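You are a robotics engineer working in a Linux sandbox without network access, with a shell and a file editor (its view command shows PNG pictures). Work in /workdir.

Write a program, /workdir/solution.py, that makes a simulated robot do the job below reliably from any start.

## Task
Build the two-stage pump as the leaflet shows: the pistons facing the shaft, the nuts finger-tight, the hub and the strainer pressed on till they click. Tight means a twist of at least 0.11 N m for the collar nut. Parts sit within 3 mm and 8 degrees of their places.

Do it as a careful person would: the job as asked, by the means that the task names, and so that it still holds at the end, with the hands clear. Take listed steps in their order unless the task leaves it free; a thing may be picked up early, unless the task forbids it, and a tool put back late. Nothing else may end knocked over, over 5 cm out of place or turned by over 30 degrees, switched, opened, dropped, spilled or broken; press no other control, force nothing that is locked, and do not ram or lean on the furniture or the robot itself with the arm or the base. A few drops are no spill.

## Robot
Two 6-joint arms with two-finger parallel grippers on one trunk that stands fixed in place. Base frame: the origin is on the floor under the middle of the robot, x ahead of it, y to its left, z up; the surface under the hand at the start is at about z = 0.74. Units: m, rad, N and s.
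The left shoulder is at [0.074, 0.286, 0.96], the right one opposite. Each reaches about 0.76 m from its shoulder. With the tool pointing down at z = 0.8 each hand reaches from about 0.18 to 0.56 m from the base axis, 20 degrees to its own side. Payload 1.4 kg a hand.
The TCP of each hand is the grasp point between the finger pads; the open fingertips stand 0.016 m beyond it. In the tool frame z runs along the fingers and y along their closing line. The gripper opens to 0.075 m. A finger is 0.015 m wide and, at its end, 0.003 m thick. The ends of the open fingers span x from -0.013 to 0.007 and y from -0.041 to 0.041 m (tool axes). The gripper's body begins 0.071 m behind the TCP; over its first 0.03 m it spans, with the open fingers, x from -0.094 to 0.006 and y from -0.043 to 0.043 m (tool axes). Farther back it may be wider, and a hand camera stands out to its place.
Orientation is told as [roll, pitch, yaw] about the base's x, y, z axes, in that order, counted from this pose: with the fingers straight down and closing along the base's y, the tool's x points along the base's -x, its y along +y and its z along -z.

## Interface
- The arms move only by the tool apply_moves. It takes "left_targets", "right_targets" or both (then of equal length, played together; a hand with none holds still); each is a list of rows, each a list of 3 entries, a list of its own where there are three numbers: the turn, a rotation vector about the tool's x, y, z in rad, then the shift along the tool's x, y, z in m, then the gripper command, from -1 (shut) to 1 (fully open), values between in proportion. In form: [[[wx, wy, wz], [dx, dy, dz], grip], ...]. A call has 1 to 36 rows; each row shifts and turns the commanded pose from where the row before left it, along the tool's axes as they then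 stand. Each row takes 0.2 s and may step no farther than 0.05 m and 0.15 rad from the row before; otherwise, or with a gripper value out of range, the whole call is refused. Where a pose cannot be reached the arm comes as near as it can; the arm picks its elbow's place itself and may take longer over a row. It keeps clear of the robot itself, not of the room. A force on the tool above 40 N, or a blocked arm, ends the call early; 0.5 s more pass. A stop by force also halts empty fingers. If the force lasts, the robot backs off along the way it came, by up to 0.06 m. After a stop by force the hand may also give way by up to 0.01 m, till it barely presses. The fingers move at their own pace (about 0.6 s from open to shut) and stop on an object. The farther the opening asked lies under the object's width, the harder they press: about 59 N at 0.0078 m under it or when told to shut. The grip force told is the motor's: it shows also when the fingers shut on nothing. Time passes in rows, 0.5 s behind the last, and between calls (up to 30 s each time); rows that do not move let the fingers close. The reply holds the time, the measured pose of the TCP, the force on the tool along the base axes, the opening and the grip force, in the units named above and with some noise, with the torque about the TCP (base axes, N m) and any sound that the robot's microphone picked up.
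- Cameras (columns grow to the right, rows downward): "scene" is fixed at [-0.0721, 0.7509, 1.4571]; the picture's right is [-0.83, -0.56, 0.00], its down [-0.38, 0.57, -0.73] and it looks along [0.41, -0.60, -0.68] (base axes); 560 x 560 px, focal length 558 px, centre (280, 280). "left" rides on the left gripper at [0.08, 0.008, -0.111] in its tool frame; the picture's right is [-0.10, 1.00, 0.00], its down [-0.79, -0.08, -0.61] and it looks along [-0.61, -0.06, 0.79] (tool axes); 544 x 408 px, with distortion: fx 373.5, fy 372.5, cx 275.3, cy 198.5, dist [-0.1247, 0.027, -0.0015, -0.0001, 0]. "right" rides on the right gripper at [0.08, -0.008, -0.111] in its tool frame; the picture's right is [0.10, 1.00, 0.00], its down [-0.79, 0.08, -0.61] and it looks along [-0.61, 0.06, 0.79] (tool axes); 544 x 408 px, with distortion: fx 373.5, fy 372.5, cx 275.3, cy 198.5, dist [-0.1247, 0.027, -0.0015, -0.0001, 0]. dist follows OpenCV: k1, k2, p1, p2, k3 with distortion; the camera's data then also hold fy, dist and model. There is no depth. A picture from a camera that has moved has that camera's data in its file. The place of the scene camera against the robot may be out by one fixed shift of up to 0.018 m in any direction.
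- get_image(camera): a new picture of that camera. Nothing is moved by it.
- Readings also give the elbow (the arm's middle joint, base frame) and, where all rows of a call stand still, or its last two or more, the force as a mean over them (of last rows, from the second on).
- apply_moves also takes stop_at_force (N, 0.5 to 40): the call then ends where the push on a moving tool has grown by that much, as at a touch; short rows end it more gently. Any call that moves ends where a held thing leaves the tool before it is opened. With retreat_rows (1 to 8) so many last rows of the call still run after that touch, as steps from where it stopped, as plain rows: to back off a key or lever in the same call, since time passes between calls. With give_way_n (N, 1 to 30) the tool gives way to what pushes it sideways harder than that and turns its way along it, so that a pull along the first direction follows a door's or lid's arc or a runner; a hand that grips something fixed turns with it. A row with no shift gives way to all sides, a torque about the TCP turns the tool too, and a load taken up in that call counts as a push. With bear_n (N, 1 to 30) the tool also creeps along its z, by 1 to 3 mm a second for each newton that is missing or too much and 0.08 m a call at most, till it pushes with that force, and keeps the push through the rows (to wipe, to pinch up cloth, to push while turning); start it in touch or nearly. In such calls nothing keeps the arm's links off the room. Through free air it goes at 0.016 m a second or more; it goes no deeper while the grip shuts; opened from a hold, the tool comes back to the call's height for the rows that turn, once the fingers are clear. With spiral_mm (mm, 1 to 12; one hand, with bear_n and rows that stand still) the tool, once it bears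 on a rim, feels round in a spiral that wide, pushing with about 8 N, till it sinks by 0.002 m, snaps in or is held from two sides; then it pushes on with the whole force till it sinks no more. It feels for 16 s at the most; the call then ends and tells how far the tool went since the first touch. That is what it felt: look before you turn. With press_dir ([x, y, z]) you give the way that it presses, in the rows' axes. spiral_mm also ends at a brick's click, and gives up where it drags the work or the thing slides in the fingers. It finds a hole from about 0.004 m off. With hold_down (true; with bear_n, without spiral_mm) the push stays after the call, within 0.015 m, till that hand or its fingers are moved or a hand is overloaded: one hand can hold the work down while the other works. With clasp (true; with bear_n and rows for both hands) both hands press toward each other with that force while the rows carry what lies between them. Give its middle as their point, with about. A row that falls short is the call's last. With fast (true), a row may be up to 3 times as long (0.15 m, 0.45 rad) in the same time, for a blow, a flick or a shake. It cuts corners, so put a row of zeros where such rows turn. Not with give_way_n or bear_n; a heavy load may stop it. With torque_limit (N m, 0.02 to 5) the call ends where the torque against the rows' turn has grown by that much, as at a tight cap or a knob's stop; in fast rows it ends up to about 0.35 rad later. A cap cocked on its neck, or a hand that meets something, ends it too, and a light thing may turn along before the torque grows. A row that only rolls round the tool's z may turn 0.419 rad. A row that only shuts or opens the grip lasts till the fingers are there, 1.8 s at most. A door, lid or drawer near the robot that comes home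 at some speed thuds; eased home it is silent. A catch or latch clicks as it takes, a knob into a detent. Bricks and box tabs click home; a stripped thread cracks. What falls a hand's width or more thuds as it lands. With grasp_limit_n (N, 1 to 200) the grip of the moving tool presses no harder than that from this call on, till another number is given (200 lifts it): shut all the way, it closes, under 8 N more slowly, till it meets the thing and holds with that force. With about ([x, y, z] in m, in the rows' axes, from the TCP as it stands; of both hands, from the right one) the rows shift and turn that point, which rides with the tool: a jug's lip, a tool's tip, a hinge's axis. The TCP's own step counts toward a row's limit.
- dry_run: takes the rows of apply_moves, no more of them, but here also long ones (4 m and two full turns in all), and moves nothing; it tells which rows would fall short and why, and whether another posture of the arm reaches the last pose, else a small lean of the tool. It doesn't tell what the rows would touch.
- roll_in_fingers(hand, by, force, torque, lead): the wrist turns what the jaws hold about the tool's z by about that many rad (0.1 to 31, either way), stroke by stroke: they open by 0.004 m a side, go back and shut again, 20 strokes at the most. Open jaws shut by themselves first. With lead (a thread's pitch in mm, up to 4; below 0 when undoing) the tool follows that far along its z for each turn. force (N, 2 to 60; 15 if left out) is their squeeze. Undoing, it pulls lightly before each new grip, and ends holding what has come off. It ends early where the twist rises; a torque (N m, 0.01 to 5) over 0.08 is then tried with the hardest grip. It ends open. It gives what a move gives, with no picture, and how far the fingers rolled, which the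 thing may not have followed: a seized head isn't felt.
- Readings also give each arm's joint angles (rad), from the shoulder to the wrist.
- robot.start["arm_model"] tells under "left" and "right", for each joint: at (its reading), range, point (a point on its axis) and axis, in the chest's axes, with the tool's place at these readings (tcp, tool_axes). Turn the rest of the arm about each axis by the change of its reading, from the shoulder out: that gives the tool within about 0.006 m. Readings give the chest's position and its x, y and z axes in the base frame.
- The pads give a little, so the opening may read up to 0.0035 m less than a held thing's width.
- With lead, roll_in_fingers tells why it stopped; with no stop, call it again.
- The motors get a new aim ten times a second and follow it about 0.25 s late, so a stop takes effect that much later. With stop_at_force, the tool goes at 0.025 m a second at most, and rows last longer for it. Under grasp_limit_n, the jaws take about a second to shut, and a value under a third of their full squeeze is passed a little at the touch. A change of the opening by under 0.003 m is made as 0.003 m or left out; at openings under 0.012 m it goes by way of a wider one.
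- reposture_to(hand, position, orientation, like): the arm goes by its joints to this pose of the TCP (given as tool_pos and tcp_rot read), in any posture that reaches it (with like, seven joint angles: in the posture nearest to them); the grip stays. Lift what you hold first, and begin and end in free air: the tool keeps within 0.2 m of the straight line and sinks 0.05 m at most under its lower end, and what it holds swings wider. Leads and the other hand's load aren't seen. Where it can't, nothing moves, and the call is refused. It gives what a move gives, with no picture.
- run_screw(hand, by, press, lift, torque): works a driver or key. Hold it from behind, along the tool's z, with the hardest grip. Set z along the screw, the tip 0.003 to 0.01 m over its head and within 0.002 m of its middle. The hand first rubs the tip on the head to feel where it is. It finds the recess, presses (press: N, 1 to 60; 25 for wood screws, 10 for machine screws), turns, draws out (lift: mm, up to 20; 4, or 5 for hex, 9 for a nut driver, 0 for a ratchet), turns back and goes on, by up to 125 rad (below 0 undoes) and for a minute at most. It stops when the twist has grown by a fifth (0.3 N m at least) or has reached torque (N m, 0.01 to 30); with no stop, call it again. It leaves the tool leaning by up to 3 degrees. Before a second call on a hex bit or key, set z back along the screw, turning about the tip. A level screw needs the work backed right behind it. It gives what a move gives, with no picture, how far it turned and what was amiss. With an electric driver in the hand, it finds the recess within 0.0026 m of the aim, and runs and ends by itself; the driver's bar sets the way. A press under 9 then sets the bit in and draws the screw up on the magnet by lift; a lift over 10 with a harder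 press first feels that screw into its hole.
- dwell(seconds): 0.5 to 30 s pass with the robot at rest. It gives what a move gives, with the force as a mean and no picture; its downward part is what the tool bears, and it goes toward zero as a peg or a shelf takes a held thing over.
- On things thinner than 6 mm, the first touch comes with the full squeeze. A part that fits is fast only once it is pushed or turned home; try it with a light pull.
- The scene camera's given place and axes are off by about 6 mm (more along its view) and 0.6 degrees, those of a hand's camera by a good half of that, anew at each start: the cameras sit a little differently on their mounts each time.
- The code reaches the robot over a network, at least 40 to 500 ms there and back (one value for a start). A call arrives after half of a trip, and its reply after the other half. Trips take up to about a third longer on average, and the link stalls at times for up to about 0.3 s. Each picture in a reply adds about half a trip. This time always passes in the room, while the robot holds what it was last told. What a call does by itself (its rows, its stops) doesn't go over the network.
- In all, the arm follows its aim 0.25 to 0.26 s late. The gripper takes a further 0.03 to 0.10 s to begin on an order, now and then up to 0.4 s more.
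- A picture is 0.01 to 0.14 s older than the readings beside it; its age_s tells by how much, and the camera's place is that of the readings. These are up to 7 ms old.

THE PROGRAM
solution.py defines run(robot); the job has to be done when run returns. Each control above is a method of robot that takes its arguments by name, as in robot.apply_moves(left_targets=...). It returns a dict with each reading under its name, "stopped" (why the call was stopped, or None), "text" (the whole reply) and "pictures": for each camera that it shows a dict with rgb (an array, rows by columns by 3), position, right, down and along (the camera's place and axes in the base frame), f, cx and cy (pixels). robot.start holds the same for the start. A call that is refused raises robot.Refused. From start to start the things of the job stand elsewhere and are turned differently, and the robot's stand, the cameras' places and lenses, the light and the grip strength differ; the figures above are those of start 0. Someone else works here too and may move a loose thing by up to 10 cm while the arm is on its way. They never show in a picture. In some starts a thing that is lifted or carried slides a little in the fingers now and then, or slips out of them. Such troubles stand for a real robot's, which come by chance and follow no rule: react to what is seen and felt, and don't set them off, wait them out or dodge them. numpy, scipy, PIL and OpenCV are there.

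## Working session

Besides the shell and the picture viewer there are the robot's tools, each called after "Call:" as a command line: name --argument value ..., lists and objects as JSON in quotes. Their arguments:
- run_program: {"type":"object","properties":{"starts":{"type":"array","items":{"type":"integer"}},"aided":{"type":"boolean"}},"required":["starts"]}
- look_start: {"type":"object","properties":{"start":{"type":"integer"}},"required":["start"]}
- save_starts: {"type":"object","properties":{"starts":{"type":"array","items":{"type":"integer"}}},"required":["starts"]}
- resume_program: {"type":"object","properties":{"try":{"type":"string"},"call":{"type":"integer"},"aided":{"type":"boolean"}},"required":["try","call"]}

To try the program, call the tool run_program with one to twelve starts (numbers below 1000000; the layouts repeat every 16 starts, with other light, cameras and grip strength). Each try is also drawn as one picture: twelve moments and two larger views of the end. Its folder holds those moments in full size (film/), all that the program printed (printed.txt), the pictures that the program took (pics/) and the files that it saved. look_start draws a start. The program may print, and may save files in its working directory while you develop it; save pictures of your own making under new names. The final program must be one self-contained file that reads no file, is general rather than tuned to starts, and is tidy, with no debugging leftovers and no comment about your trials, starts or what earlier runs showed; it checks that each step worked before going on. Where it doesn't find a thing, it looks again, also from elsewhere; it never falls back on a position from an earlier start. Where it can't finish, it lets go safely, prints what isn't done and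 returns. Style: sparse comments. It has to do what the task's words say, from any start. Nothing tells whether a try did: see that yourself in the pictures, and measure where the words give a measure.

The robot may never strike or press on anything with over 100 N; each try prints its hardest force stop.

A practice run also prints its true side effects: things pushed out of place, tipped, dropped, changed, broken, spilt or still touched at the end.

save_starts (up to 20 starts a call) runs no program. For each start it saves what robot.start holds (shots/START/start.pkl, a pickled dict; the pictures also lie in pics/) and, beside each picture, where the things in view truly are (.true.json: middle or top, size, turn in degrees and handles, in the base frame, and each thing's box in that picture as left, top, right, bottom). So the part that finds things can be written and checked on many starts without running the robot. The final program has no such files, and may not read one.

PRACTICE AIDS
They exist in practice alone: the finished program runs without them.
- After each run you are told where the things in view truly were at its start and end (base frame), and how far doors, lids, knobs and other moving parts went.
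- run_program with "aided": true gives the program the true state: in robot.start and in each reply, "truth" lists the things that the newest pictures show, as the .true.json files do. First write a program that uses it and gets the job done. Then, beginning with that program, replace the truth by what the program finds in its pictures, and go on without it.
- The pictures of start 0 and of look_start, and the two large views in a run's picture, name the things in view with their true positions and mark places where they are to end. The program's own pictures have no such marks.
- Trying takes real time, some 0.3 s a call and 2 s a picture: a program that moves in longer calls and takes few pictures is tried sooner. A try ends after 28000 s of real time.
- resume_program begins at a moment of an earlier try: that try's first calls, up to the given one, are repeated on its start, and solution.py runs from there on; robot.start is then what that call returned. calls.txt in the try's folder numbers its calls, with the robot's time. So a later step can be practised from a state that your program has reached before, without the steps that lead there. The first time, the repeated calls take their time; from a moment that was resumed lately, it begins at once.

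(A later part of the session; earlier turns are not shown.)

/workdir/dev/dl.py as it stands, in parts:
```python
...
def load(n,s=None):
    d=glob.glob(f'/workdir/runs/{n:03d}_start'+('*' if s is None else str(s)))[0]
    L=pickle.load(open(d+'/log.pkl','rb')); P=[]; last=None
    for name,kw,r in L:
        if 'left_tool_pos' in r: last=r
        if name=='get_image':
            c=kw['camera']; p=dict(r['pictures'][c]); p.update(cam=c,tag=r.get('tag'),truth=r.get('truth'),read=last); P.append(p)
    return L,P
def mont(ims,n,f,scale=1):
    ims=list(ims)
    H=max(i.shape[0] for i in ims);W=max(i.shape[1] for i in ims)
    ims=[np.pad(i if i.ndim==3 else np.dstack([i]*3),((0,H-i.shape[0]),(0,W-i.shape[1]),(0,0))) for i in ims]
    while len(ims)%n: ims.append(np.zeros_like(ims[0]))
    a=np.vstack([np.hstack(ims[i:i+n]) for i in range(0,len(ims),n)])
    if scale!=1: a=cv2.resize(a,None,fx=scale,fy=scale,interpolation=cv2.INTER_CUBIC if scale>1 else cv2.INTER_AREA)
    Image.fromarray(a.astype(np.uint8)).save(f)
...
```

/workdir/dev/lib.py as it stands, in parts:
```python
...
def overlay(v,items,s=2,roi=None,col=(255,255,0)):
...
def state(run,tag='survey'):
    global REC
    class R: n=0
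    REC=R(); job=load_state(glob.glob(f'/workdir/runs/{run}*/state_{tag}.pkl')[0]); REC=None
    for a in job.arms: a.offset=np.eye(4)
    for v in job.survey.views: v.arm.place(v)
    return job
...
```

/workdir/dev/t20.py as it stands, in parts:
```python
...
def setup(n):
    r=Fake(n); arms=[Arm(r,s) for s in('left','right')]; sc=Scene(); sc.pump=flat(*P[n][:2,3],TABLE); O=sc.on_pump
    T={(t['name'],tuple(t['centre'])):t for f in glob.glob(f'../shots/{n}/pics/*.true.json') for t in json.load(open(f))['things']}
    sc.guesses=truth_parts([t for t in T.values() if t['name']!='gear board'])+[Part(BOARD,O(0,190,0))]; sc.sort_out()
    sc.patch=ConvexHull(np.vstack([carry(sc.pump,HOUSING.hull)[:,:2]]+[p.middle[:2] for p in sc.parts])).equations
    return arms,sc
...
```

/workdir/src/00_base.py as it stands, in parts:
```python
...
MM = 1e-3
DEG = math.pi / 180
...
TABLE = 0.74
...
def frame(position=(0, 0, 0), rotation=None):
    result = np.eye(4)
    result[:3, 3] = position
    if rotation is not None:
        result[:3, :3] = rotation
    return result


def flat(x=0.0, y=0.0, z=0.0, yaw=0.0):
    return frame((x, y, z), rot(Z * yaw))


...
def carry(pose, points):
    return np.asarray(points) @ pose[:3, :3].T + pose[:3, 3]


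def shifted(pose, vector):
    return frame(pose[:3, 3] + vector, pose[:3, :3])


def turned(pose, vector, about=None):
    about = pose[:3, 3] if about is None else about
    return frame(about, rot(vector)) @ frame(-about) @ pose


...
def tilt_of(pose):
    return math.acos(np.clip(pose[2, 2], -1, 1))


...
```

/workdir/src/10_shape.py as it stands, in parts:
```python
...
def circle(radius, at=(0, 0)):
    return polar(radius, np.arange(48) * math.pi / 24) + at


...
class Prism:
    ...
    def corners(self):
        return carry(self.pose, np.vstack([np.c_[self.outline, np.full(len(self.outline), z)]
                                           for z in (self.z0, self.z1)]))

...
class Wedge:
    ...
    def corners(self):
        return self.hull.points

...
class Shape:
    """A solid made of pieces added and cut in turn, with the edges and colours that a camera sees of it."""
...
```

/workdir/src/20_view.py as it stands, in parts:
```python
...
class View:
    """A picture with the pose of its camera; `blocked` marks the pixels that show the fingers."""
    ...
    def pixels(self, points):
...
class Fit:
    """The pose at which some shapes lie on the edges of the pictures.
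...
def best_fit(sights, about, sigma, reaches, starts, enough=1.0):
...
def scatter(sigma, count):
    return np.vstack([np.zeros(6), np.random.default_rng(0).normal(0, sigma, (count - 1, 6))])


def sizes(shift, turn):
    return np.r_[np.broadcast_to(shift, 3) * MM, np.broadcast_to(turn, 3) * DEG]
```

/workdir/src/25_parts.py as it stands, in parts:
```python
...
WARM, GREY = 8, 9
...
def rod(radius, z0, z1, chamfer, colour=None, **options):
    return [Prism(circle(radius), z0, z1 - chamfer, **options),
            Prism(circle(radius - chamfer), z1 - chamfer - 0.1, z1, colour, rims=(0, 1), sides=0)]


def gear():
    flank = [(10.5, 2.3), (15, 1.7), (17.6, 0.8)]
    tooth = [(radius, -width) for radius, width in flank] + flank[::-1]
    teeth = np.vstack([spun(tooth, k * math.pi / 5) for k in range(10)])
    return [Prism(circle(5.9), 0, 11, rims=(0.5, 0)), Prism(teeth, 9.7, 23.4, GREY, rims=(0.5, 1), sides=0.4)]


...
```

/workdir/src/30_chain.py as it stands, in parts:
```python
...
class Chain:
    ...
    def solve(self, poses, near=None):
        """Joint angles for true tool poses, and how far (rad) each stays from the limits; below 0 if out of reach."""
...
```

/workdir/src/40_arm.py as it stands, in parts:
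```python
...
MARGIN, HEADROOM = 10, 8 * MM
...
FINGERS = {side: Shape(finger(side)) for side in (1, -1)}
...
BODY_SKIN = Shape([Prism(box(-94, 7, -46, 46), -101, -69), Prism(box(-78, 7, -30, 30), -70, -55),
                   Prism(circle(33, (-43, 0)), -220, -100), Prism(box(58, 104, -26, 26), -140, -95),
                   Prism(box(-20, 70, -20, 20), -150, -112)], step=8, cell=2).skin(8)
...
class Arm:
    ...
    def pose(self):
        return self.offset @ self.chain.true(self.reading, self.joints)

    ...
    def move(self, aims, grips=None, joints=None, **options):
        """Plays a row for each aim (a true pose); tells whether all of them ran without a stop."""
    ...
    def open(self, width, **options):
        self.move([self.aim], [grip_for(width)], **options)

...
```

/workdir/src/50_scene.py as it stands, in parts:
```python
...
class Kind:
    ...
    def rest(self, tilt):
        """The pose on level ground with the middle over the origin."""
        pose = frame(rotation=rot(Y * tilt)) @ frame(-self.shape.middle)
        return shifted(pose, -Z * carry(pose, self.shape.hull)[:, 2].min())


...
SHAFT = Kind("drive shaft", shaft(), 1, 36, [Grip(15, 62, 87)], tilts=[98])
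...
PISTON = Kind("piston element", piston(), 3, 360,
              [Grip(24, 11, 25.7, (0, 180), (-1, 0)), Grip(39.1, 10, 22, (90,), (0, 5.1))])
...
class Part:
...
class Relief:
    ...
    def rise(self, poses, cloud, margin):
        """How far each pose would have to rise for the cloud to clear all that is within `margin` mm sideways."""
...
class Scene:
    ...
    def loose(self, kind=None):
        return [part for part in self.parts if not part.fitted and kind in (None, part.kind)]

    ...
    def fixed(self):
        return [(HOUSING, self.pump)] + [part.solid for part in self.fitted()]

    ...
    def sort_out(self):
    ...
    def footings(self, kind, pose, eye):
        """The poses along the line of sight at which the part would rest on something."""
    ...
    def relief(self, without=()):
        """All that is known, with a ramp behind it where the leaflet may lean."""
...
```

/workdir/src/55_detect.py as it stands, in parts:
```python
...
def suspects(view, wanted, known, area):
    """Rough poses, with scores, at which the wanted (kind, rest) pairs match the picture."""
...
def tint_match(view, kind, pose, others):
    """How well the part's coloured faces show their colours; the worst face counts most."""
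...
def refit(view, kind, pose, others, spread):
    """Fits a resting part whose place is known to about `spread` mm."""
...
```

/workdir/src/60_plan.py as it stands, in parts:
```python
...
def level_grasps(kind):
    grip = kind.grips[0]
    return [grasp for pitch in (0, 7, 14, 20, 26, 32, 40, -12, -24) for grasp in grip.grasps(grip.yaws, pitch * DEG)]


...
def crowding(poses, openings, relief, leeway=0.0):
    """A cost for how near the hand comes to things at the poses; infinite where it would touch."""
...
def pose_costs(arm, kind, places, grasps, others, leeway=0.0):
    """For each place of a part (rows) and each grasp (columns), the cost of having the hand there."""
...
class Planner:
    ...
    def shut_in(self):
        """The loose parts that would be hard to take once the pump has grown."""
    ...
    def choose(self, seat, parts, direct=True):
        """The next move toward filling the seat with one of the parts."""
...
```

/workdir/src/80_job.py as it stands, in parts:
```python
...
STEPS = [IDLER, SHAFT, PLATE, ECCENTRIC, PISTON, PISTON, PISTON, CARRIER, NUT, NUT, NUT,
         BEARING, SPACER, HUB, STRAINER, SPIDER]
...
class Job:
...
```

View /workdir/tmp/v.png

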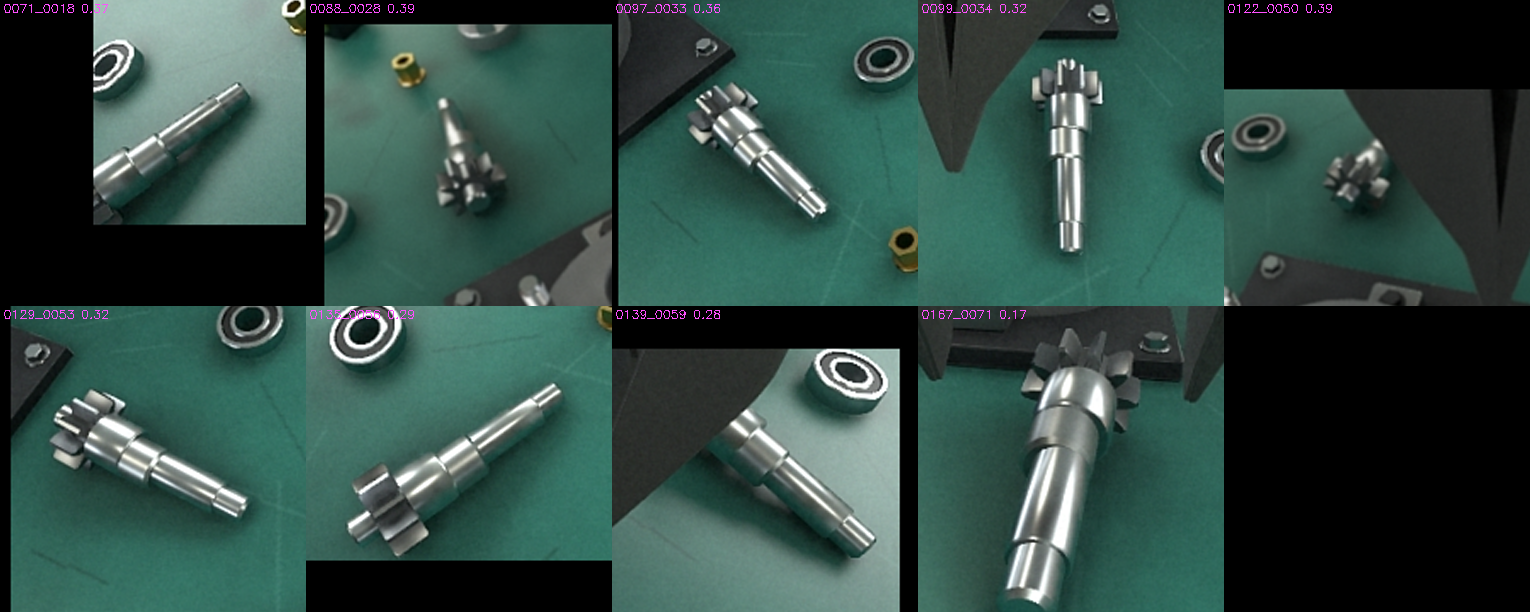

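```bash
cd /workdir/dev && cat >> lib.py <<'P'
def view_of(run,pat,job=None):
    f=sorted(glob.glob(glob.glob('/workdir/runs/%s*'%run)[0]+'/v/%s'%pat))[0]; v=pickle.load(open(f,'rb'))
    V=View.__new__(View); V.__dict__.update(v['cam']); V.rgb=v['rgb']; V._slopes=V._tints=None; V.opening=v['opening']; V.pose=v['mount']
    mask=np.zeros(V.rgb.shape[:2],np.uint8)
    for side,shape in FINGERS.items():
        for wedge in shape.pieces: cv2.fillConvexPoly(mask,cv2.convexHull(np.round(V.pixels(wedge.corners()*MM+Y*side*V.opening/2)).astype(np.int32)),1)
    V.blocked=cv2.dilate(mask,np.ones((5,5),np.uint8))>0; V.pose=v['pose']; V.tool=v['tool']; V.rec=v
    if job: V.arm=job.arms[v['side']=='right']
    return V
P
cat > t28.py <<'P'
from lib import *
j=state('022_start11'); sc=j.scene; ims=[]
for n in (97,99,129,135,167):
    v=view_of('022_start11','%04d*stock*'%n)
    S=suspects(v,[(SHAFT,1)],sc.fixed(),sc.in_reach); print(n,[(round(s[0],2),s[3][:3,3].round(3)) for s in S[:3]])
    for s,kind,_,rough in S[:1]:
        ims.append(overlay(v,[(kind.shape,rough)],2,(v.pixels(carry(rough,kind.shape.middle)),90)))
        for placed in sc.footings(kind,rough,v.pose[:3,3]):
            f=refit(v,kind,placed,sc.fixed(),2); print('   ',f.quality,f.weakest,f.count,f.state*1e3,tint_match(v,kind,f.move@placed,sc.fixed()))
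            ims.append(overlay(v,[(kind.shape,f.move@placed)],2,(v.pixels(carry(rough,kind.shape.middle)),90)))
mont(ims,4,'/workdir/tmp/v.png')
P
python t28.py; cat ../src/10_shape.py | sed -n '100,210p'
```

```text
97 [(np.float32(0.45), array([ 0.45, -0.13,  0.76]))]
    0.29637241786030843 0.22941202993482493 410.20300637649405 [  1.38  -0.44  -1.16 -28.85  18.66 -20.92] 0.9038385727826287
99 [(np.float32(0.49), array([ 0.45, -0.13,  0.76]))]
    0.296666323083915 0.24714275568991856 380.66684912070764 [ 0.77 -0.27 -0.53 -4.   -9.   43.3 ] 0.9061974020565258
129 [(np.float32(0.42), array([ 0.45, -0.13,  0.76]))]
    0.34818234824344657 0.28122728842958333 404.58018453657905 [   0.62   -0.15   -1.23   13.31 -149.83  -27.84] 0.7395159553079044
135 []
167 [(np.float32(0.39), array([ 0.45, -0.11,  0.76]))]
    0.25022493337054563 0.19940936949399096 357.66773683523377 [  1.67  -0.01   0.76  16.01 -24.06   7.85] 0.9851947560029871
                    count = int(norm(b - a) / step) + 1
                    rows += [np.r_[a + (b - a) * (i + 0.5) / count, unit(b - a), normals[face], normals[other],
                                   self.weight, 0] for i in range(count)]
        return np.array(rows)


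def hole(outline, z0, z1, **options):
    return Prism(outline, z0, z1, cut=True, **options)


class Shape:
    """A solid made of pieces added and cut in turn, with the edges and colours that a camera sees of it."""

    def __init__(self, pieces, step=1.5, cell=0.6):
        self.pieces, self.cell = pieces, cell * MM
        corners = np.vstack([piece.corners() for piece in pieces if not piece.cut])
        self.low, self.high = corners.min(0) * MM, corners.max(0) * MM
        self.middle, self.radius = (self.low + self.high) / 2, norm(self.high - self.low) / 2
        hull = ConvexHull(corners * MM)
        self.hull, self.bounds = hull.points[hull.vertices], np.unique(hull.equations.round(5), axis=0)
        self.voxels = self._voxels(cell)
        self._edges(step)
        self._colours(step)

    def _piece_at(self, points):
        which = np.full(len(points), -1)
        for index, piece in enumerate(self.pieces):
            which[piece.holds(points)] = -1 if piece.cut else index
        return which

    def _voxels(self, cell):
        size = np.ceil((self.high - self.low) / self.cell).astype(int) + 2
        voxels = np.zeros(size, bool)
        for piece in self.pieces:
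            span = (piece.corners() * MM - self.low) / self.cell + 1
            first, last = np.maximum(span.min(0).astype(int), 1), np.minimum(span.max(0).astype(int) + 1, size - 1)
            part = tuple(slice(a, b) for a, b in zip(first, last))
            centres = (np.mgrid[part].reshape(3, -1).T - 0.5) * cell + self.low / MM
            voxels[part][piece.holds(centres).reshape(last - first)] = not piece.cut
        return voxels

    def _edges(self, step):
        rows = np.vstack([piece.edges(step) for piece in self.pieces])
        rows = rows[rows[:, 12] > 0]
        smooth = rows[:, 13] > 0
        first = unit(rows[:, 6:9] + rows[:, 9:12])
        second = np.cross(rows[:, 3:6], first)
        sides = np.array([first, second, -first, -second])
        filled = np.array([self._piece_at(rows[:, :3] + 0.45 * side) for side in sides])
        paint = np.array([str(piece.colour) for piece in self.pieces] + ["air"])[filled]
        count = (filled >= 0).sum(0)
        two_tone = (count == 2) & np.array([len(set(column)) > 2 for column in paint.T])
        keep = np.where(smooth, (filled[0] >= 0) != (filled[2] >= 0), (count % 2 == 1) | two_tone)
        rows, away = rows[keep], unit(((filled < 0)[..., None] * sides).sum(0))[keep]
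        self.points, self.tangents, self.weights = rows[:, :3] * MM, rows[:, 3:6], rows[:, 12]
        self.normals, self.smooth = rows[:, 6:12].reshape(-1, 2, 3), smooth[keep]
        self.away = np.where(self.smooth[:, None], first[keep] * np.where(filled[0, keep] < 0, 1, -1)[:, None], away)

    def _colours(self, step):
        spots = [np.zeros((0, 8))]
        for index, piece in enumerate(self.pieces):
            if piece.colour:
                rows = piece.faces(1.6 * step)
                inner = np.all([self._piece_at(rows[:, :3] - rows[:, 3:] * (0.2 + np.abs(rows[:, 3:] @ side) * 0.8)[:, None]
                                               + 0.8 * side) == index for side in (X, Y, -X, -Y)], 0)
                rows = rows[inner & (self._piece_at(rows[:, :3] + 0.3 * rows[:, 3:]) < 0)]
                spots.append(np.c_[rows, np.tile([index, piece.colour], (len(rows), 1))])
        spots = np.vstack(spots)
        self.spots, self.spot_normals = spots[:, :3] * MM, spots[:, 3:6]
        self.patches, self.colours = spots[:, 6:].astype(int).T

    def true_colours(self, eye, up):
        """Indices of the spots that are seen from the eye and don't mirror the ground."""
        rays = unit(eye - self.spots)
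        facing = (rays * self.spot_normals).sum(1)
        index = np.flatnonzero((facing > 0.25) & ((2 * facing[:, None] * self.spot_normals - rays) @ up > 0.1))
        return index[~self.hides(self.spots[index] + self.spot_normals[index] * 2 * self.cell, eye)]

    def skin(self, step):
        """Points all over the surface, about `step` mm apart."""
        cells = np.argwhere(self.voxels & ~binary_erosion(self.voxels))
        points = np.vstack([self.points, (cells - 0.5) * self.cell + self.low])
        boxes = ((points - self.low) / (step * MM)).astype(int) @ [1, 1000, 1000000]
        return points[np.unique(boxes, return_index=True)[1]]

    def holds(self, points):
        cell = np.clip((points - self.low) / self.cell + 1, 0, np.array(self.voxels.shape) - 1).astype(np.int32)
        return self.voxels[cell[..., 0], cell[..., 1], cell[..., 2]]

    def envelops(self, points):
        return (points @ self.bounds[:, :3].T + self.bounds[:, 3] < -MM).all(1)

    def hides(self, points, eye):
        rays = eye - points
        rays = np.where(np.abs(rays) < 1e-9, 1e-9, rays)
        near, far = (self.low - points) / rays, (self.high - points) / rays
        enter, leave = np.maximum(np.minimum(near, far).max(1), 0), np.minimum(np.maximum(near, far).min(1), 1)
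        hit = enter < leave
        if hit.any():
            count = int(min(70, ((leave - enter) * norm(rays))[hit].max() / self.cell / 1.5)) + 2
            steps = enter[hit, None] + (leave - enter)[hit, None] * np.linspace(0, 1, count) ** 1.3
            hit[hit] = self.holds(points[hit, None] + rays[hit, None] * steps[..., None]).any(1)
        return hit

    def outline(self, eye):
        """Indices of the edge samples that can be seen from the eye."""
        facing = np.einsum("ijk,ik->ij", self.normals, eye - self.points)
        index = np.flatnonzero(~self.smooth | (facing[:, 0] * facing[:, 1] < 0))
        return index[~self.hides(self.points[index] + self.away[index] * self.cell * 1.2, eye)]
```

View /workdir/tmp/v.png

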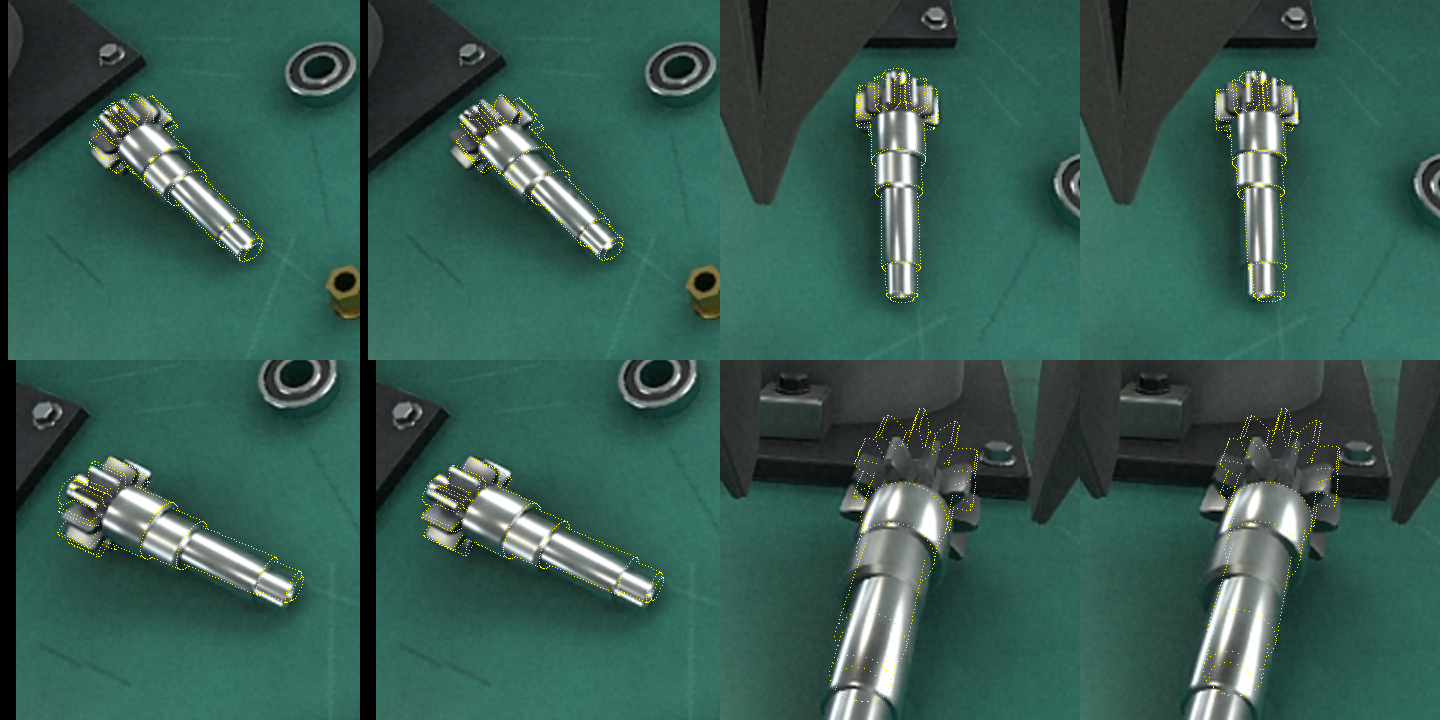

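```bash
cd /workdir/dev && cat > t29.py <<'P'
from lib import *
def hunt(v,kind,pose,others,rounds=4,n=24):
    rng=np.random.default_rng(0); best=(0,pose,None)
    for r in range(rounds):
        base=best[1]
        for k in range(n):
            mid=carry(base,kind.shape.middle)
            p=base@flat(yaw=(rng.integers(20)*18*DEG if k else 0)); d=rng.normal(0,sizes(2,3))*(k>0)/(1+r*.3)
            p=turned(shifted(p,d[:3]),d[3:],mid)
            f=Fit([(v,kind.shape,p,others)],frame(mid),sizes(3,5),(4,3,2))
            if f.quality>best[0]: best=(f.quality,f.move@p,f)
        print('  r',r,'%.3f'%best[0],end='')
    return best
ims=[]
for run,ns in (('022_start11',(97,99,129,135,167)),('022_start12',(182,184))):
  j=state(run); sc=j.scene; sh=sc.loose(SHAFT)[0]
  for n in ns:
    v=view_of(run,'%04d*'%n); t=time.time()
    q,p,f=hunt(v,SHAFT,sh.pose,sc.fixed()); print(n,q,f.weakest,f.count,carry(p,SHAFT.shape.middle)*1e3,'tilt',tilt_of(p)/DEG,'az',math.atan2(p[1,2],p[0,2])/DEG,'spin',math.atan2(p[2,1],-p[2,0])/DEG,time.time()-t)
    ims.append(overlay(v,[(SHAFT.shape,p)],2,(v.pixels(carry(p,SHAFT.shape.middle)),100)))
mont(ims,4,'/workdir/tmp/v.png')
P
python t29.py
```

```text
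  r 0 0.361  r 1 0.387  r 2 0.387  r 3 0.38897 0.38758751875222186 0.35058728076334505 396.0412141824073 [ 447.84 -177.57  751.24] tilt 99.55809184504024 az -93.97615514874529 spin -125.10338528087811 2.720088243484497
  r 0 0.379  r 1 0.385  r 2 0.385  r 3 0.38999 0.38910991654915156 0.34699369358217796 384.2717417797106 [ 447.49 -179.33  753.82] tilt 98.43305434587164 az -94.75874838186998 spin 91.84523369038689 2.2776801586151123
  r 0 0.393  r 1 0.414  r 2 0.414  r 3 0.414129 0.4140661593692824 0.36590113639600064 416.04205972460886 [ 447.88 -178.09  751.79] tilt 98.3178573927748 az -95.00223811841263 spin 92.85974884776977 2.5192956924438477
  r 0 0.408  r 1 0.423  r 2 0.428  r 3 0.429135 0.428812288661458 0.408729351143761 356.12301258832565 [ 448.29 -180.8   751.71] tilt 97.3437240225262 az -94.10341371654037 spin -92.9071399792686 2.381918430328369
  r 0 0.300  r 1 0.415  r 2 0.421  r 3 0.429167 0.42921746852772286 0.3978719998949078 368.3707776238536 [ 447.96 -174.35  750.44] tilt 101.51649317179857 az -93.19831862917486 spin -53.592986965443444 2.810962677001953
  r 0 0.284  r 1 0.380  r 2 0.409  r 3 0.409182 0.40908520983281155 0.3882144574097631 357.379820600893 [499.93 154.35 771.06] tilt 90.9088416350704 az 89.65586164991066 spin 91.66652516647896 2.752779483795166
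  r 0 0.376  r 1 0.414  r 2 0.429  r 3 0.430184 0.429589510267785 0.41516077286474357 286.635091725863 [498.88 153.   770.91] tilt 89.8407390740492 az 89.58328804911373 spin 112.23938025329916 2.6924655437469482
```

View /workdir/tmp/v.png

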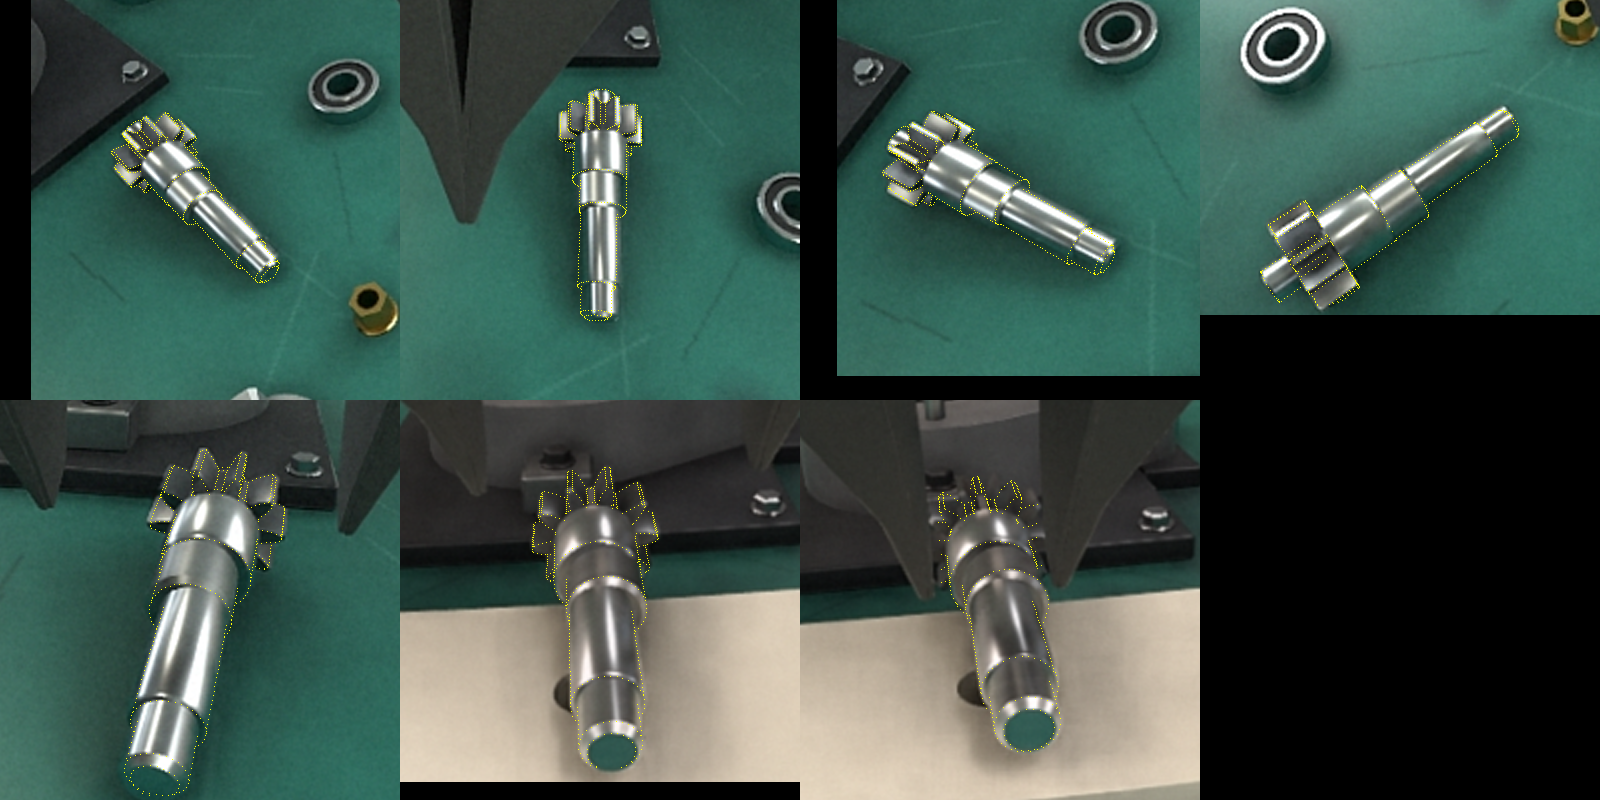

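```bash
cd /workdir/dev && sed -n 1,75p ../src/10_shape.py && cat > t30.py <<'P'
from t20 import *
def desc(p,seat):
    g=p.part.pose@p.grasp.pose
    return '%s%.1f%s%d%s'%('' if p.part.kind is seat.kind else '('+p.part.kind.name+')',p.cost,p.arm.side[0],round(math.asin(-g[2,0])/DEG),'/%d'%round(math.asin(g[2,1])/DEG) if abs(g[2,1])>.05 else '')+('w%d'%(p.grasp.width*1e3) if p.grasp.width!=p.part.kind.grips[0].width else '')+('' if p.final else '>' if tilt_of(p.goal)<.5 else '~>')
def mkjob(n):
    j=Job.__new__(Job); j.arms,j.scene=setup(n); j.planner=Planner(j.arms,j.scene); return j
if __name__=='__main__':
  for n in map(int,sys.argv[1:]):
    j=mkjob(n); sc,pl=j.scene,j.planner; t=time.time(); out=[]
    for q in list(pl.shut_in()):
        seat=j.seat(q.kind)
        try: p=pl.choose(seat,[q],False); out.append('EARLY '+q.kind.name+' '+desc(p,seat)); p.part.pose=p.goal; sc.sort_out()
        except Trouble: out.append('EARLY NONE '+q.kind.name)
    for kind in STEPS:
        seat=j.seat(kind); s=kind.name.split()[-1][:3]+' '
        for _ in range(4):
            try: p=pl.choose(seat,sc.loose(kind))
            except Trouble as e: s+='NONE' if sc.loose(kind) else '-'; q=(sc.loose(kind)+[Part(kind,0)])[0]; q.pose=seat.goals[0]; q.fitted=True; sc.guesses+=[q]*(q not in sc.guesses); sc.sort_out(); break
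            s+=desc(p,seat); p.part.pose=p.goal; p.part.fitted=p.final; sc.sort_out()
            if p.final: break
        if '>' in s or 'NONE' in s or s.endswith('-') or p.cost>3: out.append(s)
    print(n,'%.0fs'%(time.time()-t),', '.join(out),flush=True)
P
(python t30.py 0 1 2 3 4 5 6 7 > ../tmp/a.txt 2>&1 & python t30.py 8 9 10 11 12 13 14 15 > ../tmp/b.txt 2>&1; wait); cat ../tmp/a.txt ../tmp/b.txt
```

```text
# ---------------------------------------------------------------- solid models (drawn in mm)

def circle(radius, at=(0, 0)):
    return polar(radius, np.arange(48) * math.pi / 24) + at


def box(x0, x1, y0, y1):
    return np.array([[x0, y0], [x1, y0], [x1, y1], [x0, y1]], float)


def hexagon(across, at=(0, 0), turn=0.0):
    return polar(across / math.sqrt(3), turn + np.arange(6) * math.pi / 3) + at


def around(*outlines):
    points = np.vstack(outlines)
    return points[ConvexHull(points).vertices]


def spun(outline, angle):
    return np.asarray(outline, float) @ rot(Z * angle)[:2, :2].T


class Prism:
    def __init__(self, outline, z0, z1, colour=None, cut=False, pose=None, rims=(1, 1), sides=1):
        self.outline, self.z0, self.z1 = np.asarray(outline, float), z0, z1
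        self.colour, self.cut, self.rims, self.sides = colour, cut, rims, sides
        self.pose = np.eye(4) if pose is None else pose
        self.origin = self.outline.min(0) - 1
        self.mask = np.zeros(tuple((np.ptp(self.outline, axis=0) * 5 + 11).astype(int))[::-1], np.uint8)
        cv2.fillPoly(self.mask, [np.round((self.outline - self.origin) * 80).astype(np.int32)], 1, shift=4)

    def corners(self):
        return carry(self.pose, np.vstack([np.c_[self.outline, np.full(len(self.outline), z)]
                                           for z in (self.z0, self.z1)]))

    def holds(self, points):
        local = carry(inv(self.pose), points)
        cell = np.clip(np.round((local[:, :2] - self.origin) * 5), 0, np.array(self.mask.shape[::-1]) - 1).astype(int)
        return (self.mask[cell[:, 1], cell[:, 0]] > 0) & (local[:, 2] > self.z0) & (local[:, 2] < self.z1)

    def edges(self, step):
        """Rows of point, tangent, two face normals, weight and the smoothness of the side there."""
        ring = np.c_[self.outline, np.zeros(len(self.outline))]
        legs = np.roll(ring, -1, 0) - ring
        out = np.cross(unit(legs), Z)
        stations = np.r_[0, np.cumsum(norm(legs))]
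        count = max(16, int(stations[-1] / step))
        along = (np.arange(count) + 0.5) * stations[-1] / count
        leg = np.searchsorted(stations, along) - 1
        points = ring[leg] + unit(legs)[leg] * (along - stations[leg])[:, None]
        rows = []
        for z, up, weight in zip((self.z0, self.z1), (-Z, Z), self.rims):
            rows.append(np.c_[points + Z * z, unit(legs)[leg], out[leg], np.tile(np.r_[up, weight, 0], (count, 1))])
        before = np.roll(out, 1, 0)
        smooth = (before * out).sum(1) > 0.9
        levels = max(1, int((self.z1 - self.z0) / step))
        for z in self.z0 + (np.arange(levels) + 0.5) * (self.z1 - self.z0) / levels:
            rows.append(np.c_[ring + Z * z, np.tile(Z, (len(ring), 1)), before, out,
                              np.full(len(ring), self.sides), smooth])
        rows = np.vstack(rows)
        rows[:, :3] = carry(self.pose, rows[:, :3])
        rows[:, 3:12] = (rows[:, 3:12].reshape(-1, 3) @ self.pose[:3, :3].T).reshape(-1, 9)
        return rows

    def faces(self, step):
        """Rows of point and normal on both ends and, if the prism is round, on its side."""
        low, high = self.outline.min(0), self.outline.max(0)
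        grid = np.mgrid[low[0]:high[0]:step, low[1]:high[1]:step].reshape(2, -1).T + step / 3
        grid = grid[np.all([self.holds(carry(self.pose, np.c_[grid + side, np.full(len(grid), self.z1 - 0.05)]))
                            for side in polar(0.8, np.arange(4) * math.pi / 2)], 0)]
        rows = [np.c_[grid, np.tile(np.r_[z, up], (len(grid), 1))] for z, up in ((self.z0, -Z), (self.z1, Z))]
        if len(self.outline) == 48:
            ring = self.outline[::2]
            rows += [np.c_[ring, np.full(24, z), unit(ring - ring.mean(0)), np.zeros(24)]
0 11s ele 4.0l0w39>0.2l0, nut 5.0r40, spi 8.8l38w6>1.5l14
1 6s 
2 9s ele 2.7r0>0.2l7
3 8s ele 4.0l0w39>0.1l0
4 12s str 4.8r0/20w39>0.1r0
5 9s ele 3.1r0>0.2r0, ele -, nut -
6 14s ele 4.0r0>1.7l26, ele 3.1r0>0.7l14, nut 3.8r32, str 8.9l36>0.1l7, spi 3.3r32
7 11s EARLY collar nut 10.3r24/-20w16>, sha 3.1r26, pla 3.3l32, spi 9.3l38w6>1.9r14
8 23s EARLY collar nut 8.5l26w14>, bea 7.2l-13/20w15>0.4l14, car 7.1l0/-27w8>0.4l14, nut 2.6r0>0.5l7, bea 3.4r20>0.4l14, spa 3.1r0>0.7l14, spi 5.5l40
9 14s ele 2.5r0>0.1l0, nut 6.1r26w14>0.4l7, str 8.9l-36>0.1l7
10 10s sha 3.3l32, ele 3.0r0>0.8l14, nut 3.1r32, nut 3.2r32, nut 9.4r46>0.7l14, spi 3.5r32
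11 11s sha 8.5r32>0.1l7, spi 3.0r-12
12 20s gea 8.1r-12/-27w16>0.4r14, sha 13.6l8~>10.5l-40>0.9r20, bea 4.3r0w12>0.9r20, ele NONE, ele 3.2r26
13 9s ele 3.1l-12, spa 4.8r40
14 7s ele 2.9r0>0.1l0
15 11s gea 4.7l40, sha 14.1r0~>8.9r36>0.4r7, ele 3.1r0>0.9r14, nut 6.3r-14w14>0.8r14
```

```bash
cd /workdir/dev && cat > t31.py <<'P'
from t30 import *
j=mkjob(12); sc,pl=j.scene,j.planner
for kind in STEPS[:4]:
    q=sc.loose(kind)[0]; q.pose=j.seat(kind).goals[0]; q.fitted=True; sc.sort_out()
for i in range(3):
    seat=j.seat(PISTON); q=sc.loose(PISTON)[0]; o=sc.relief([q]); G=level_grasps(PISTON); lift=o.rise(seat.goals,PISTON.cloud,MARGIN)[0]
    print('seat',seat.goals[0][:3,3],'lift',lift)
    for a in j.arms:
        poses=seat.goals[0]@np.array([g.pose for g in G]); r0=a.chain.solve(poses)[1]; up=poses.copy(); up[:,2,3]+=lift+HEADROOM; r1=a.chain.solve(up)[1]
        c=crowding(poses,[g.opening for g in G],o); b=o.rise(poses,BODY_SKIN,6)
        for k in range(len(G)):
            if r0[k]>-.05: print('  ',a.side,'pitch %.0f'%(math.asin(-poses[k,2,0])/DEG),k%2,'room %.2f up %.2f crowd %.1f body %.0f'%(r0[k],r1[k],c[k],b[k]*1e3),'cost %.1f'%pose_costs(a,PISTON,seat.goals,[G[k]],o)[0,0])
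    q.pose=seat.goals[0]; q.fitted=True; sc.sort_out()
P
python t31.py
```

```text
seat [ 0.54 -0.03  0.79] lift 0.04240000247955322
   left pitch 26 0 room 0.20 up -0.04 crowd 0.0 body -7 cost inf
   left pitch 32 0 room 0.51 up 0.39 crowd inf body -2 cost inf
   left pitch 40 0 room 0.80 up 0.72 crowd inf body 4 cost inf
   right pitch 26 0 room 0.19 up -0.08 crowd 0.0 body -7 cost inf
   right pitch 32 0 room 0.35 up 0.19 crowd inf body -2 cost inf
   right pitch 40 0 room 0.52 up 0.40 crowd inf body 4 cost inf
   right pitch -12 1 room -0.02 up -0.02 crowd 0.3 body -6 cost inf
   right pitch -24 1 room 0.01 up 0.01 crowd inf body 0 cost inf
seat [ 0.45 -0.03  0.79] lift 0.04240000247955322
   left pitch -0 0 room 0.13 up 0.00 crowd 0.0 body -39 cost 1.3
   left pitch 7 0 room 0.08 up -0.31 crowd 0.0 body -42 cost inf
   left pitch 7 1 room -0.04 up -1.00 crowd 0.0 body -22 cost inf
   left pitch 14 1 room 0.17 up -0.15 crowd 0.0 body -29 cost inf
   left pitch 20 1 room 0.29 up 0.08 crowd 0.0 body -37 cost 1.4
   left pitch 26 1 room 0.37 up 0.19 crowd 0.0 body -43 cost 1.4
   left pitch 32 1 room 0.43 up 0.26 crowd 0.0 body -53 cost 1.7
   left pitch 40 1 room 0.50 up 0.33 crowd 0.0 body -62 cost 2.6
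   left pitch -12 0 room 0.19 up 0.17 crowd 0.0 body -40 cost 1.1
   left pitch -24 0 room 0.25 up 0.25 crowd 0.0 body -74 cost 1.3
   right pitch -0 1 room 0.05 up -1.00 crowd 0.0 body -15 cost inf
   right pitch 7 1 room 0.40 up 0.22 crowd 0.0 body -22 cost 0.2
   right pitch 14 1 room 0.65 up 0.48 crowd 0.0 body -29 cost 0.2
   right pitch 20 1 room 0.84 up 0.67 crowd 0.0 body -37 cost 0.5
   right pitch 26 1 room 1.03 up 0.86 crowd 0.0 body -43 cost 0.8
   right pitch 32 1 room 1.17 up 1.05 crowd 0.0 body -53 cost 1.4
   right pitch 40 1 room 0.98 up 1.06 crowd 0.0 body -62 cost 2.3
seat [0.49 0.04 0.79] lift 0.04240000247955322
   left pitch 7 1 room 0.10 up -1.00 crowd 0.0 body -21 cost inf
   left pitch 14 1 room 0.33 up 0.14 crowd 0.0 body -29 cost 0.8
   left pitch 20 1 room 0.46 up 0.28 crowd 0.0 body -37 cost 0.6
   left pitch 26 1 room 0.57 up 0.40 crowd 0.0 body -43 cost 1.0
   left pitch 32 1 room 0.67 up 0.51 crowd 0.0 body -53 cost 1.6
   left pitch 40 1 room 0.80 up 0.64 crowd 0.0 body -62 cost 2.6
   left pitch -12 0 room -0.02 up -0.02 crowd 0.0 body -40 cost inf
   left pitch -24 0 room 0.02 up 0.02 crowd 0.0 body -85 cost 2.2
   right pitch 26 0 room 0.23 up 0.00 crowd 0.0 body -6 cost 2.0
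   right pitch 32 0 room 0.42 up 0.27 crowd inf body -2 cost inf
   right pitch 40 0 room 0.61 up 0.50 crowd inf body 4 cost inf
```

```bash
cd /workdir/dev && cat > t32.py <<'P'
from lib import *
def mk(w):
    return gear() + [Prism(circle(11.3), 20, 41.6,sides=w), Prism(circle(9.6, (1.5, 0)), 35, 55.3,sides=w), Prism(circle(7.45), 50, 87.6, GREY,sides=w)] + rod(6, 80, 100, 1.5, GREY,sides=w)
def tumble(v,shape,pose,others,spread,n1=5,n2=10):
    about=frame(carry(pose,shape.middle)); sig=sizes((spread,spread,3),5)
    best=None
    for k in range(n1):
        p=pose@flat(yaw=k*72*DEG); f=Fit([(v,shape,p,others)],about,sig,(6,3,2))
        if not best or f.quality>best[0].quality: best=(f,f.move@p)
    f=best_fit([(v,shape,best[1],others)],about,sig,(4,3,2),scatter(sizes(1.5,2.5),n2))
    return f,f.move@best[1]
ims=[]
for w in (1,.25):
 S=Shape(mk(w),1.2,.5)
 for run,ns,tr in (('022_start11',(97,99,129,135,167),(.4478,-.178,-94.5)),('022_start12',(182,184),(.4995,.1535,89.6))):
  j=state(run); sc=j.scene
  for n in ns:
    v=view_of(run,'%04d*'%n); t=time.time(); out=[]; rng=np.random.default_rng(1)
    for trial in range(4):
        pose=flat(tr[0]+rng.normal()*.002,tr[1]+rng.normal()*.002,TABLE+(.02 if '12' in run else 0),tr[2]*DEG+rng.normal()*.05)@SHAFT.rest(98*DEG)@flat(yaw=18*DEG)
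        f,p=tumble(v,S,pose,sc.fixed(),2.5); m=carry(p,S.middle)*1e3
        out.append('%.2f/%.2f n%d (%.0f %.0f %.0f t%.0f a%.0f)'%(f.quality,f.weakest,f.count,*m,tilt_of(p)/DEG,math.atan2(p[1,2],p[0,2])/DEG))
    print(w,n,*out,'%.1fs'%((time.time()-t)/4))
P
python t32.py
```

```text
1 97 0.39/0.35 n395 (448 -178 752 t99 a-94) 0.38/0.34 n403 (448 -178 753 t98 a-95) 0.39/0.35 n395 (448 -179 752 t99 a-94) 0.39/0.35 n395 (448 -179 753 t99 a-94) 0.4s
1 99 0.39/0.34 n384 (448 -179 753 t99 a-95) 0.37/0.36 n363 (448 -179 753 t100 a-95) 0.39/0.35 n382 (448 -179 754 t98 a-95) 0.39/0.35 n382 (447 -179 754 t98 a-95) 0.5s
1 129 0.41/0.36 n418 (448 -179 753 t98 a-95) 0.41/0.36 n419 (448 -179 753 t98 a-95) 0.41/0.36 n419 (447 -179 753 t98 a-95) 0.41/0.36 n419 (447 -179 753 t98 a-95) 0.4s
1 135 0.43/0.40 n366 (448 -181 752 t98 a-94) 0.42/0.40 n365 (448 -181 753 t98 a-94) 0.43/0.40 n366 (448 -181 752 t98 a-94) 0.43/0.40 n366 (448 -181 752 t98 a-94) 0.4s
1 167 0.44/0.40 n364 (448 -174 750 t102 a-93) 0.39/0.35 n355 (448 -176 751 t101 a-94) 0.44/0.40 n363 (448 -175 751 t101 a-93) 0.43/0.40 n362 (448 -175 751 t101 a-93) 0.5s
1 182 0.40/0.38 n356 (500 154 771 t91 a90) 0.32/0.31 n338 (499 156 771 t93 a90) 0.38/0.36 n349 (500 155 772 t91 a90) 0.41/0.39 n357 (500 154 771 t91 a90) 0.5s
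1 184 0.42/0.41 n287 (499 154 772 t90 a89) 0.26/0.22 n289 (499 156 772 t93 a90) 0.42/0.40 n293 (499 154 771 t90 a89) 0.43/0.41 n290 (499 153 771 t90 a90) 0.4s
0.25 97 0.40/0.35 n308 (448 -178 752 t99 a-94) 0.39/0.34 n318 (447 -179 753 t99 a-95) 0.40/0.35 n309 (448 -179 752 t99 a-94) 0.40/0.35 n308 (448 -179 753 t99 a-94) 0.5s
0.25 99 0.40/0.35 n291 (448 -179 754 t98 a-95) 0.40/0.35 n290 (447 -179 754 t98 a-95) 0.40/0.35 n292 (447 -180 754 t98 a-95) 0.40/0.35 n294 (447 -180 754 t98 a-95) 0.4s
0.25 129 0.41/0.35 n325 (447 -179 753 t98 a-95) 0.41/0.35 n323 (447 -179 754 t98 a-95) 0.41/0.35 n322 (447 -180 754 t98 a-95) 0.41/0.35 n322 (447 -180 754 t98 a-95) 0.4s
0.25 135 0.45/0.43 n269 (449 -181 753 t97 a-93) 0.44/0.43 n261 (448 -181 754 t97 a-93) 0.45/0.43 n257 (449 -181 753 t97 a-93) 0.45/0.44 n261 (449 -181 753 t97 a-93) 0.4s
0.25 167 0.41/0.33 n292 (448 -176 751 t101 a-93) 0.38/0.30 n293 (448 -177 752 t101 a-94) 0.41/0.34 n292 (448 -176 752 t101 a-93) 0.41/0.34 n293 (448 -177 752 t101 a-93) 0.5s
0.25 182 0.39/0.36 n298 (500 154 771 t91 a90) 0.33/0.32 n279 (499 156 771 t93 a90) 0.38/0.36 n290 (500 156 772 t91 a90) 0.42/0.39 n294 (500 155 771 t91 a90) 0.4s
0.25 184 0.27/0.26 n231 (498 155 771 t92 a90) 0.22/0.19 n242 (499 156 772 t101 a92) 0.32/0.25 n253 (499 152 770 t91 a90) 0.41/0.37 n242 (499 153 771 t90 a89) 0.4s
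```

```bash
cd /workdir && sed -n '/STATE 15/,$p' runs/022_start0/log.txt | grep -v "   pump" | cut -c1-170; echo; for s in 0 6 12; do awk '/ held /{if ($NF!="" ) {for(i=1;i<=NF;i++) if($i=="wide") w=$(i+1); if (w-$3>0.08) print FILENAME, $0}}' runs/022_start$s/log.txt | cut -c1-190; done; grep -c spiral runs/022_start*/log.txt; grep -h "tight\|spanner" runs/022_start0/log.txt
```

```text
 716 STATE 15 real 1056 s sim 1.19e+03
 717 drive spider left 8.75 False tool [35.3 -0.0] [0.623 0.061 0.746] 6.3
 719   seen drive spider [-2.5 -6.3 -0.0 -0.0 -0.0 -7.8]
 721   part 0.55 0.532 240 [0.537 -1.105 -0.603 -0.000 -0.000 0.363]
 727   closed 4 6.3 [2.4 -0.1 -0.4 4.9 3.2 1.0] [-2.9 3.3 10.2]
 729   held 0.272 172 [-0.5 0.0 -1.5 0.0 7.0 -3.1] wide 0.317 [2.1 -0.1 -2.0 30.0 39.2 129.7]
 731   held 0.307 169 [-0.0 0.0 -0.1 -0.3 3.3 -8.7] wide 0.329 [0.3 0.1 0.1 -1.2 27.0 -15.5]
 733   down -0.945
 736 drive spider left 1.43 True tool [7.0 -0.0] [0.402 0.419 0.745] 40
 738   seen drive spider [1.4 -0.3 0.0 0.0 -0.0 -129.2]
 740   part 0.622 0.598 390 [0.2 -0.3 0.7 0.0 -0.0 -2.4]
 746   closed 36.6 40 [0.2 0.2 -0.8 -1.6 0.5 -2.2] [0.200 0.200 0.800]
 748   held 0.288 332 [0.0 0.0 -0.7 -0.6 -6.2 -14.0] wide 0.359 [2.6 -0.3 -3.7 0.8 -66.1 2.0]
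 750   held 0.32 340 [0.1 -0.1 -0.3 0.2 -0.8 -13.6] wide 0.328 [1.1 -0.2 -1.6 0.2 -0.3 -17.6]
 750   fitted coupling hub 0.539 185 [-0.0 -0.5 0.0 11.3 1.0 -13.4] [0.3 -0.3 107.8 5.0 -10.9 -1990.3]
 750   align [0.3 1.1 -0.5 -2.8 -12.1 4.6]
 752   held 0.314 341 [0.1 -0.1 -0.2 -0.1 1.1 -3.6] wide 0.319 [1.5 -0.0 -1.9 0.1 -11.2 9.8]
 752   fitted coupling hub 0.521 183 [0.1 -0.2 0.0 3.0 1.8 10.4] [0.1 -0.2 107.9 8.7 -12.7 -1979.9]
 752   align [0.1 1.0 0.6 -1.1 -11.6 16.2]
 757   held 0.342 335 [0.2 -0.1 -0.2 -0.1 1.9 -4.9] wide 0.343 [1.1 -0.1 -1.3 -0.4 5.3 -5.7]
 757   fitted coupling hub 0.528 190 [0.0 0.0 0.1 -0.8 0.3 3.5] [0.1 -0.3 107.9 8.4 -11.8 -1976.4]
 757   align [-0.8 -0.4 0.3 -2.9 -0.2 6.3]
 762   press 4.63 [-0.1 0.5 -4.0 1.7 3.2 4.6] [1.2 0.7 6.0] 
 763   home 4.55 [1.3 0.6 10.1] 
 771   pushed -0.33 [-0.7 1.4 13.4] 
 773 STATE 16 real 1121 s sim 1.27e+03

runs/022_start12/log.txt  137   held 0.131 214 [-0.721 -0.039 -1.034 0.005 0.973 -1.198] wide 0.59 [-0.5 0.4 -2.6 -484.6 -15.1 -32.3]
runs/022_start12/log.txt  156   held 0.124 179 [-0.4 0.1 -0.2 0.3 1.7 -11.2] wide 0.639 [-2.3 -0.1 -5.9 1.6 -16.1 -115.7]
runs/022_start12/log.txt  324   held 0.533 211 [1.0 -1.5 -0.1 -0.5 -5.7 -0.0] wide 0.64 [2.0 -1.7 -1.4 -0.6 -28.3 -53.9]
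runs/022_start0/log.txt:1
runs/022_start11/log.txt:0
runs/022_start12/log.txt:1
runs/022_start6/log.txt:1
 424 spanner left 0.853 120 pitch 13.9
 449   tight True 1.09
 489 spanner left 0.247 180 pitch 6.98
 513   tight True 1.35
 556 spanner left 0.263 180 pitch 6.98
 578   tight True 0.668
```

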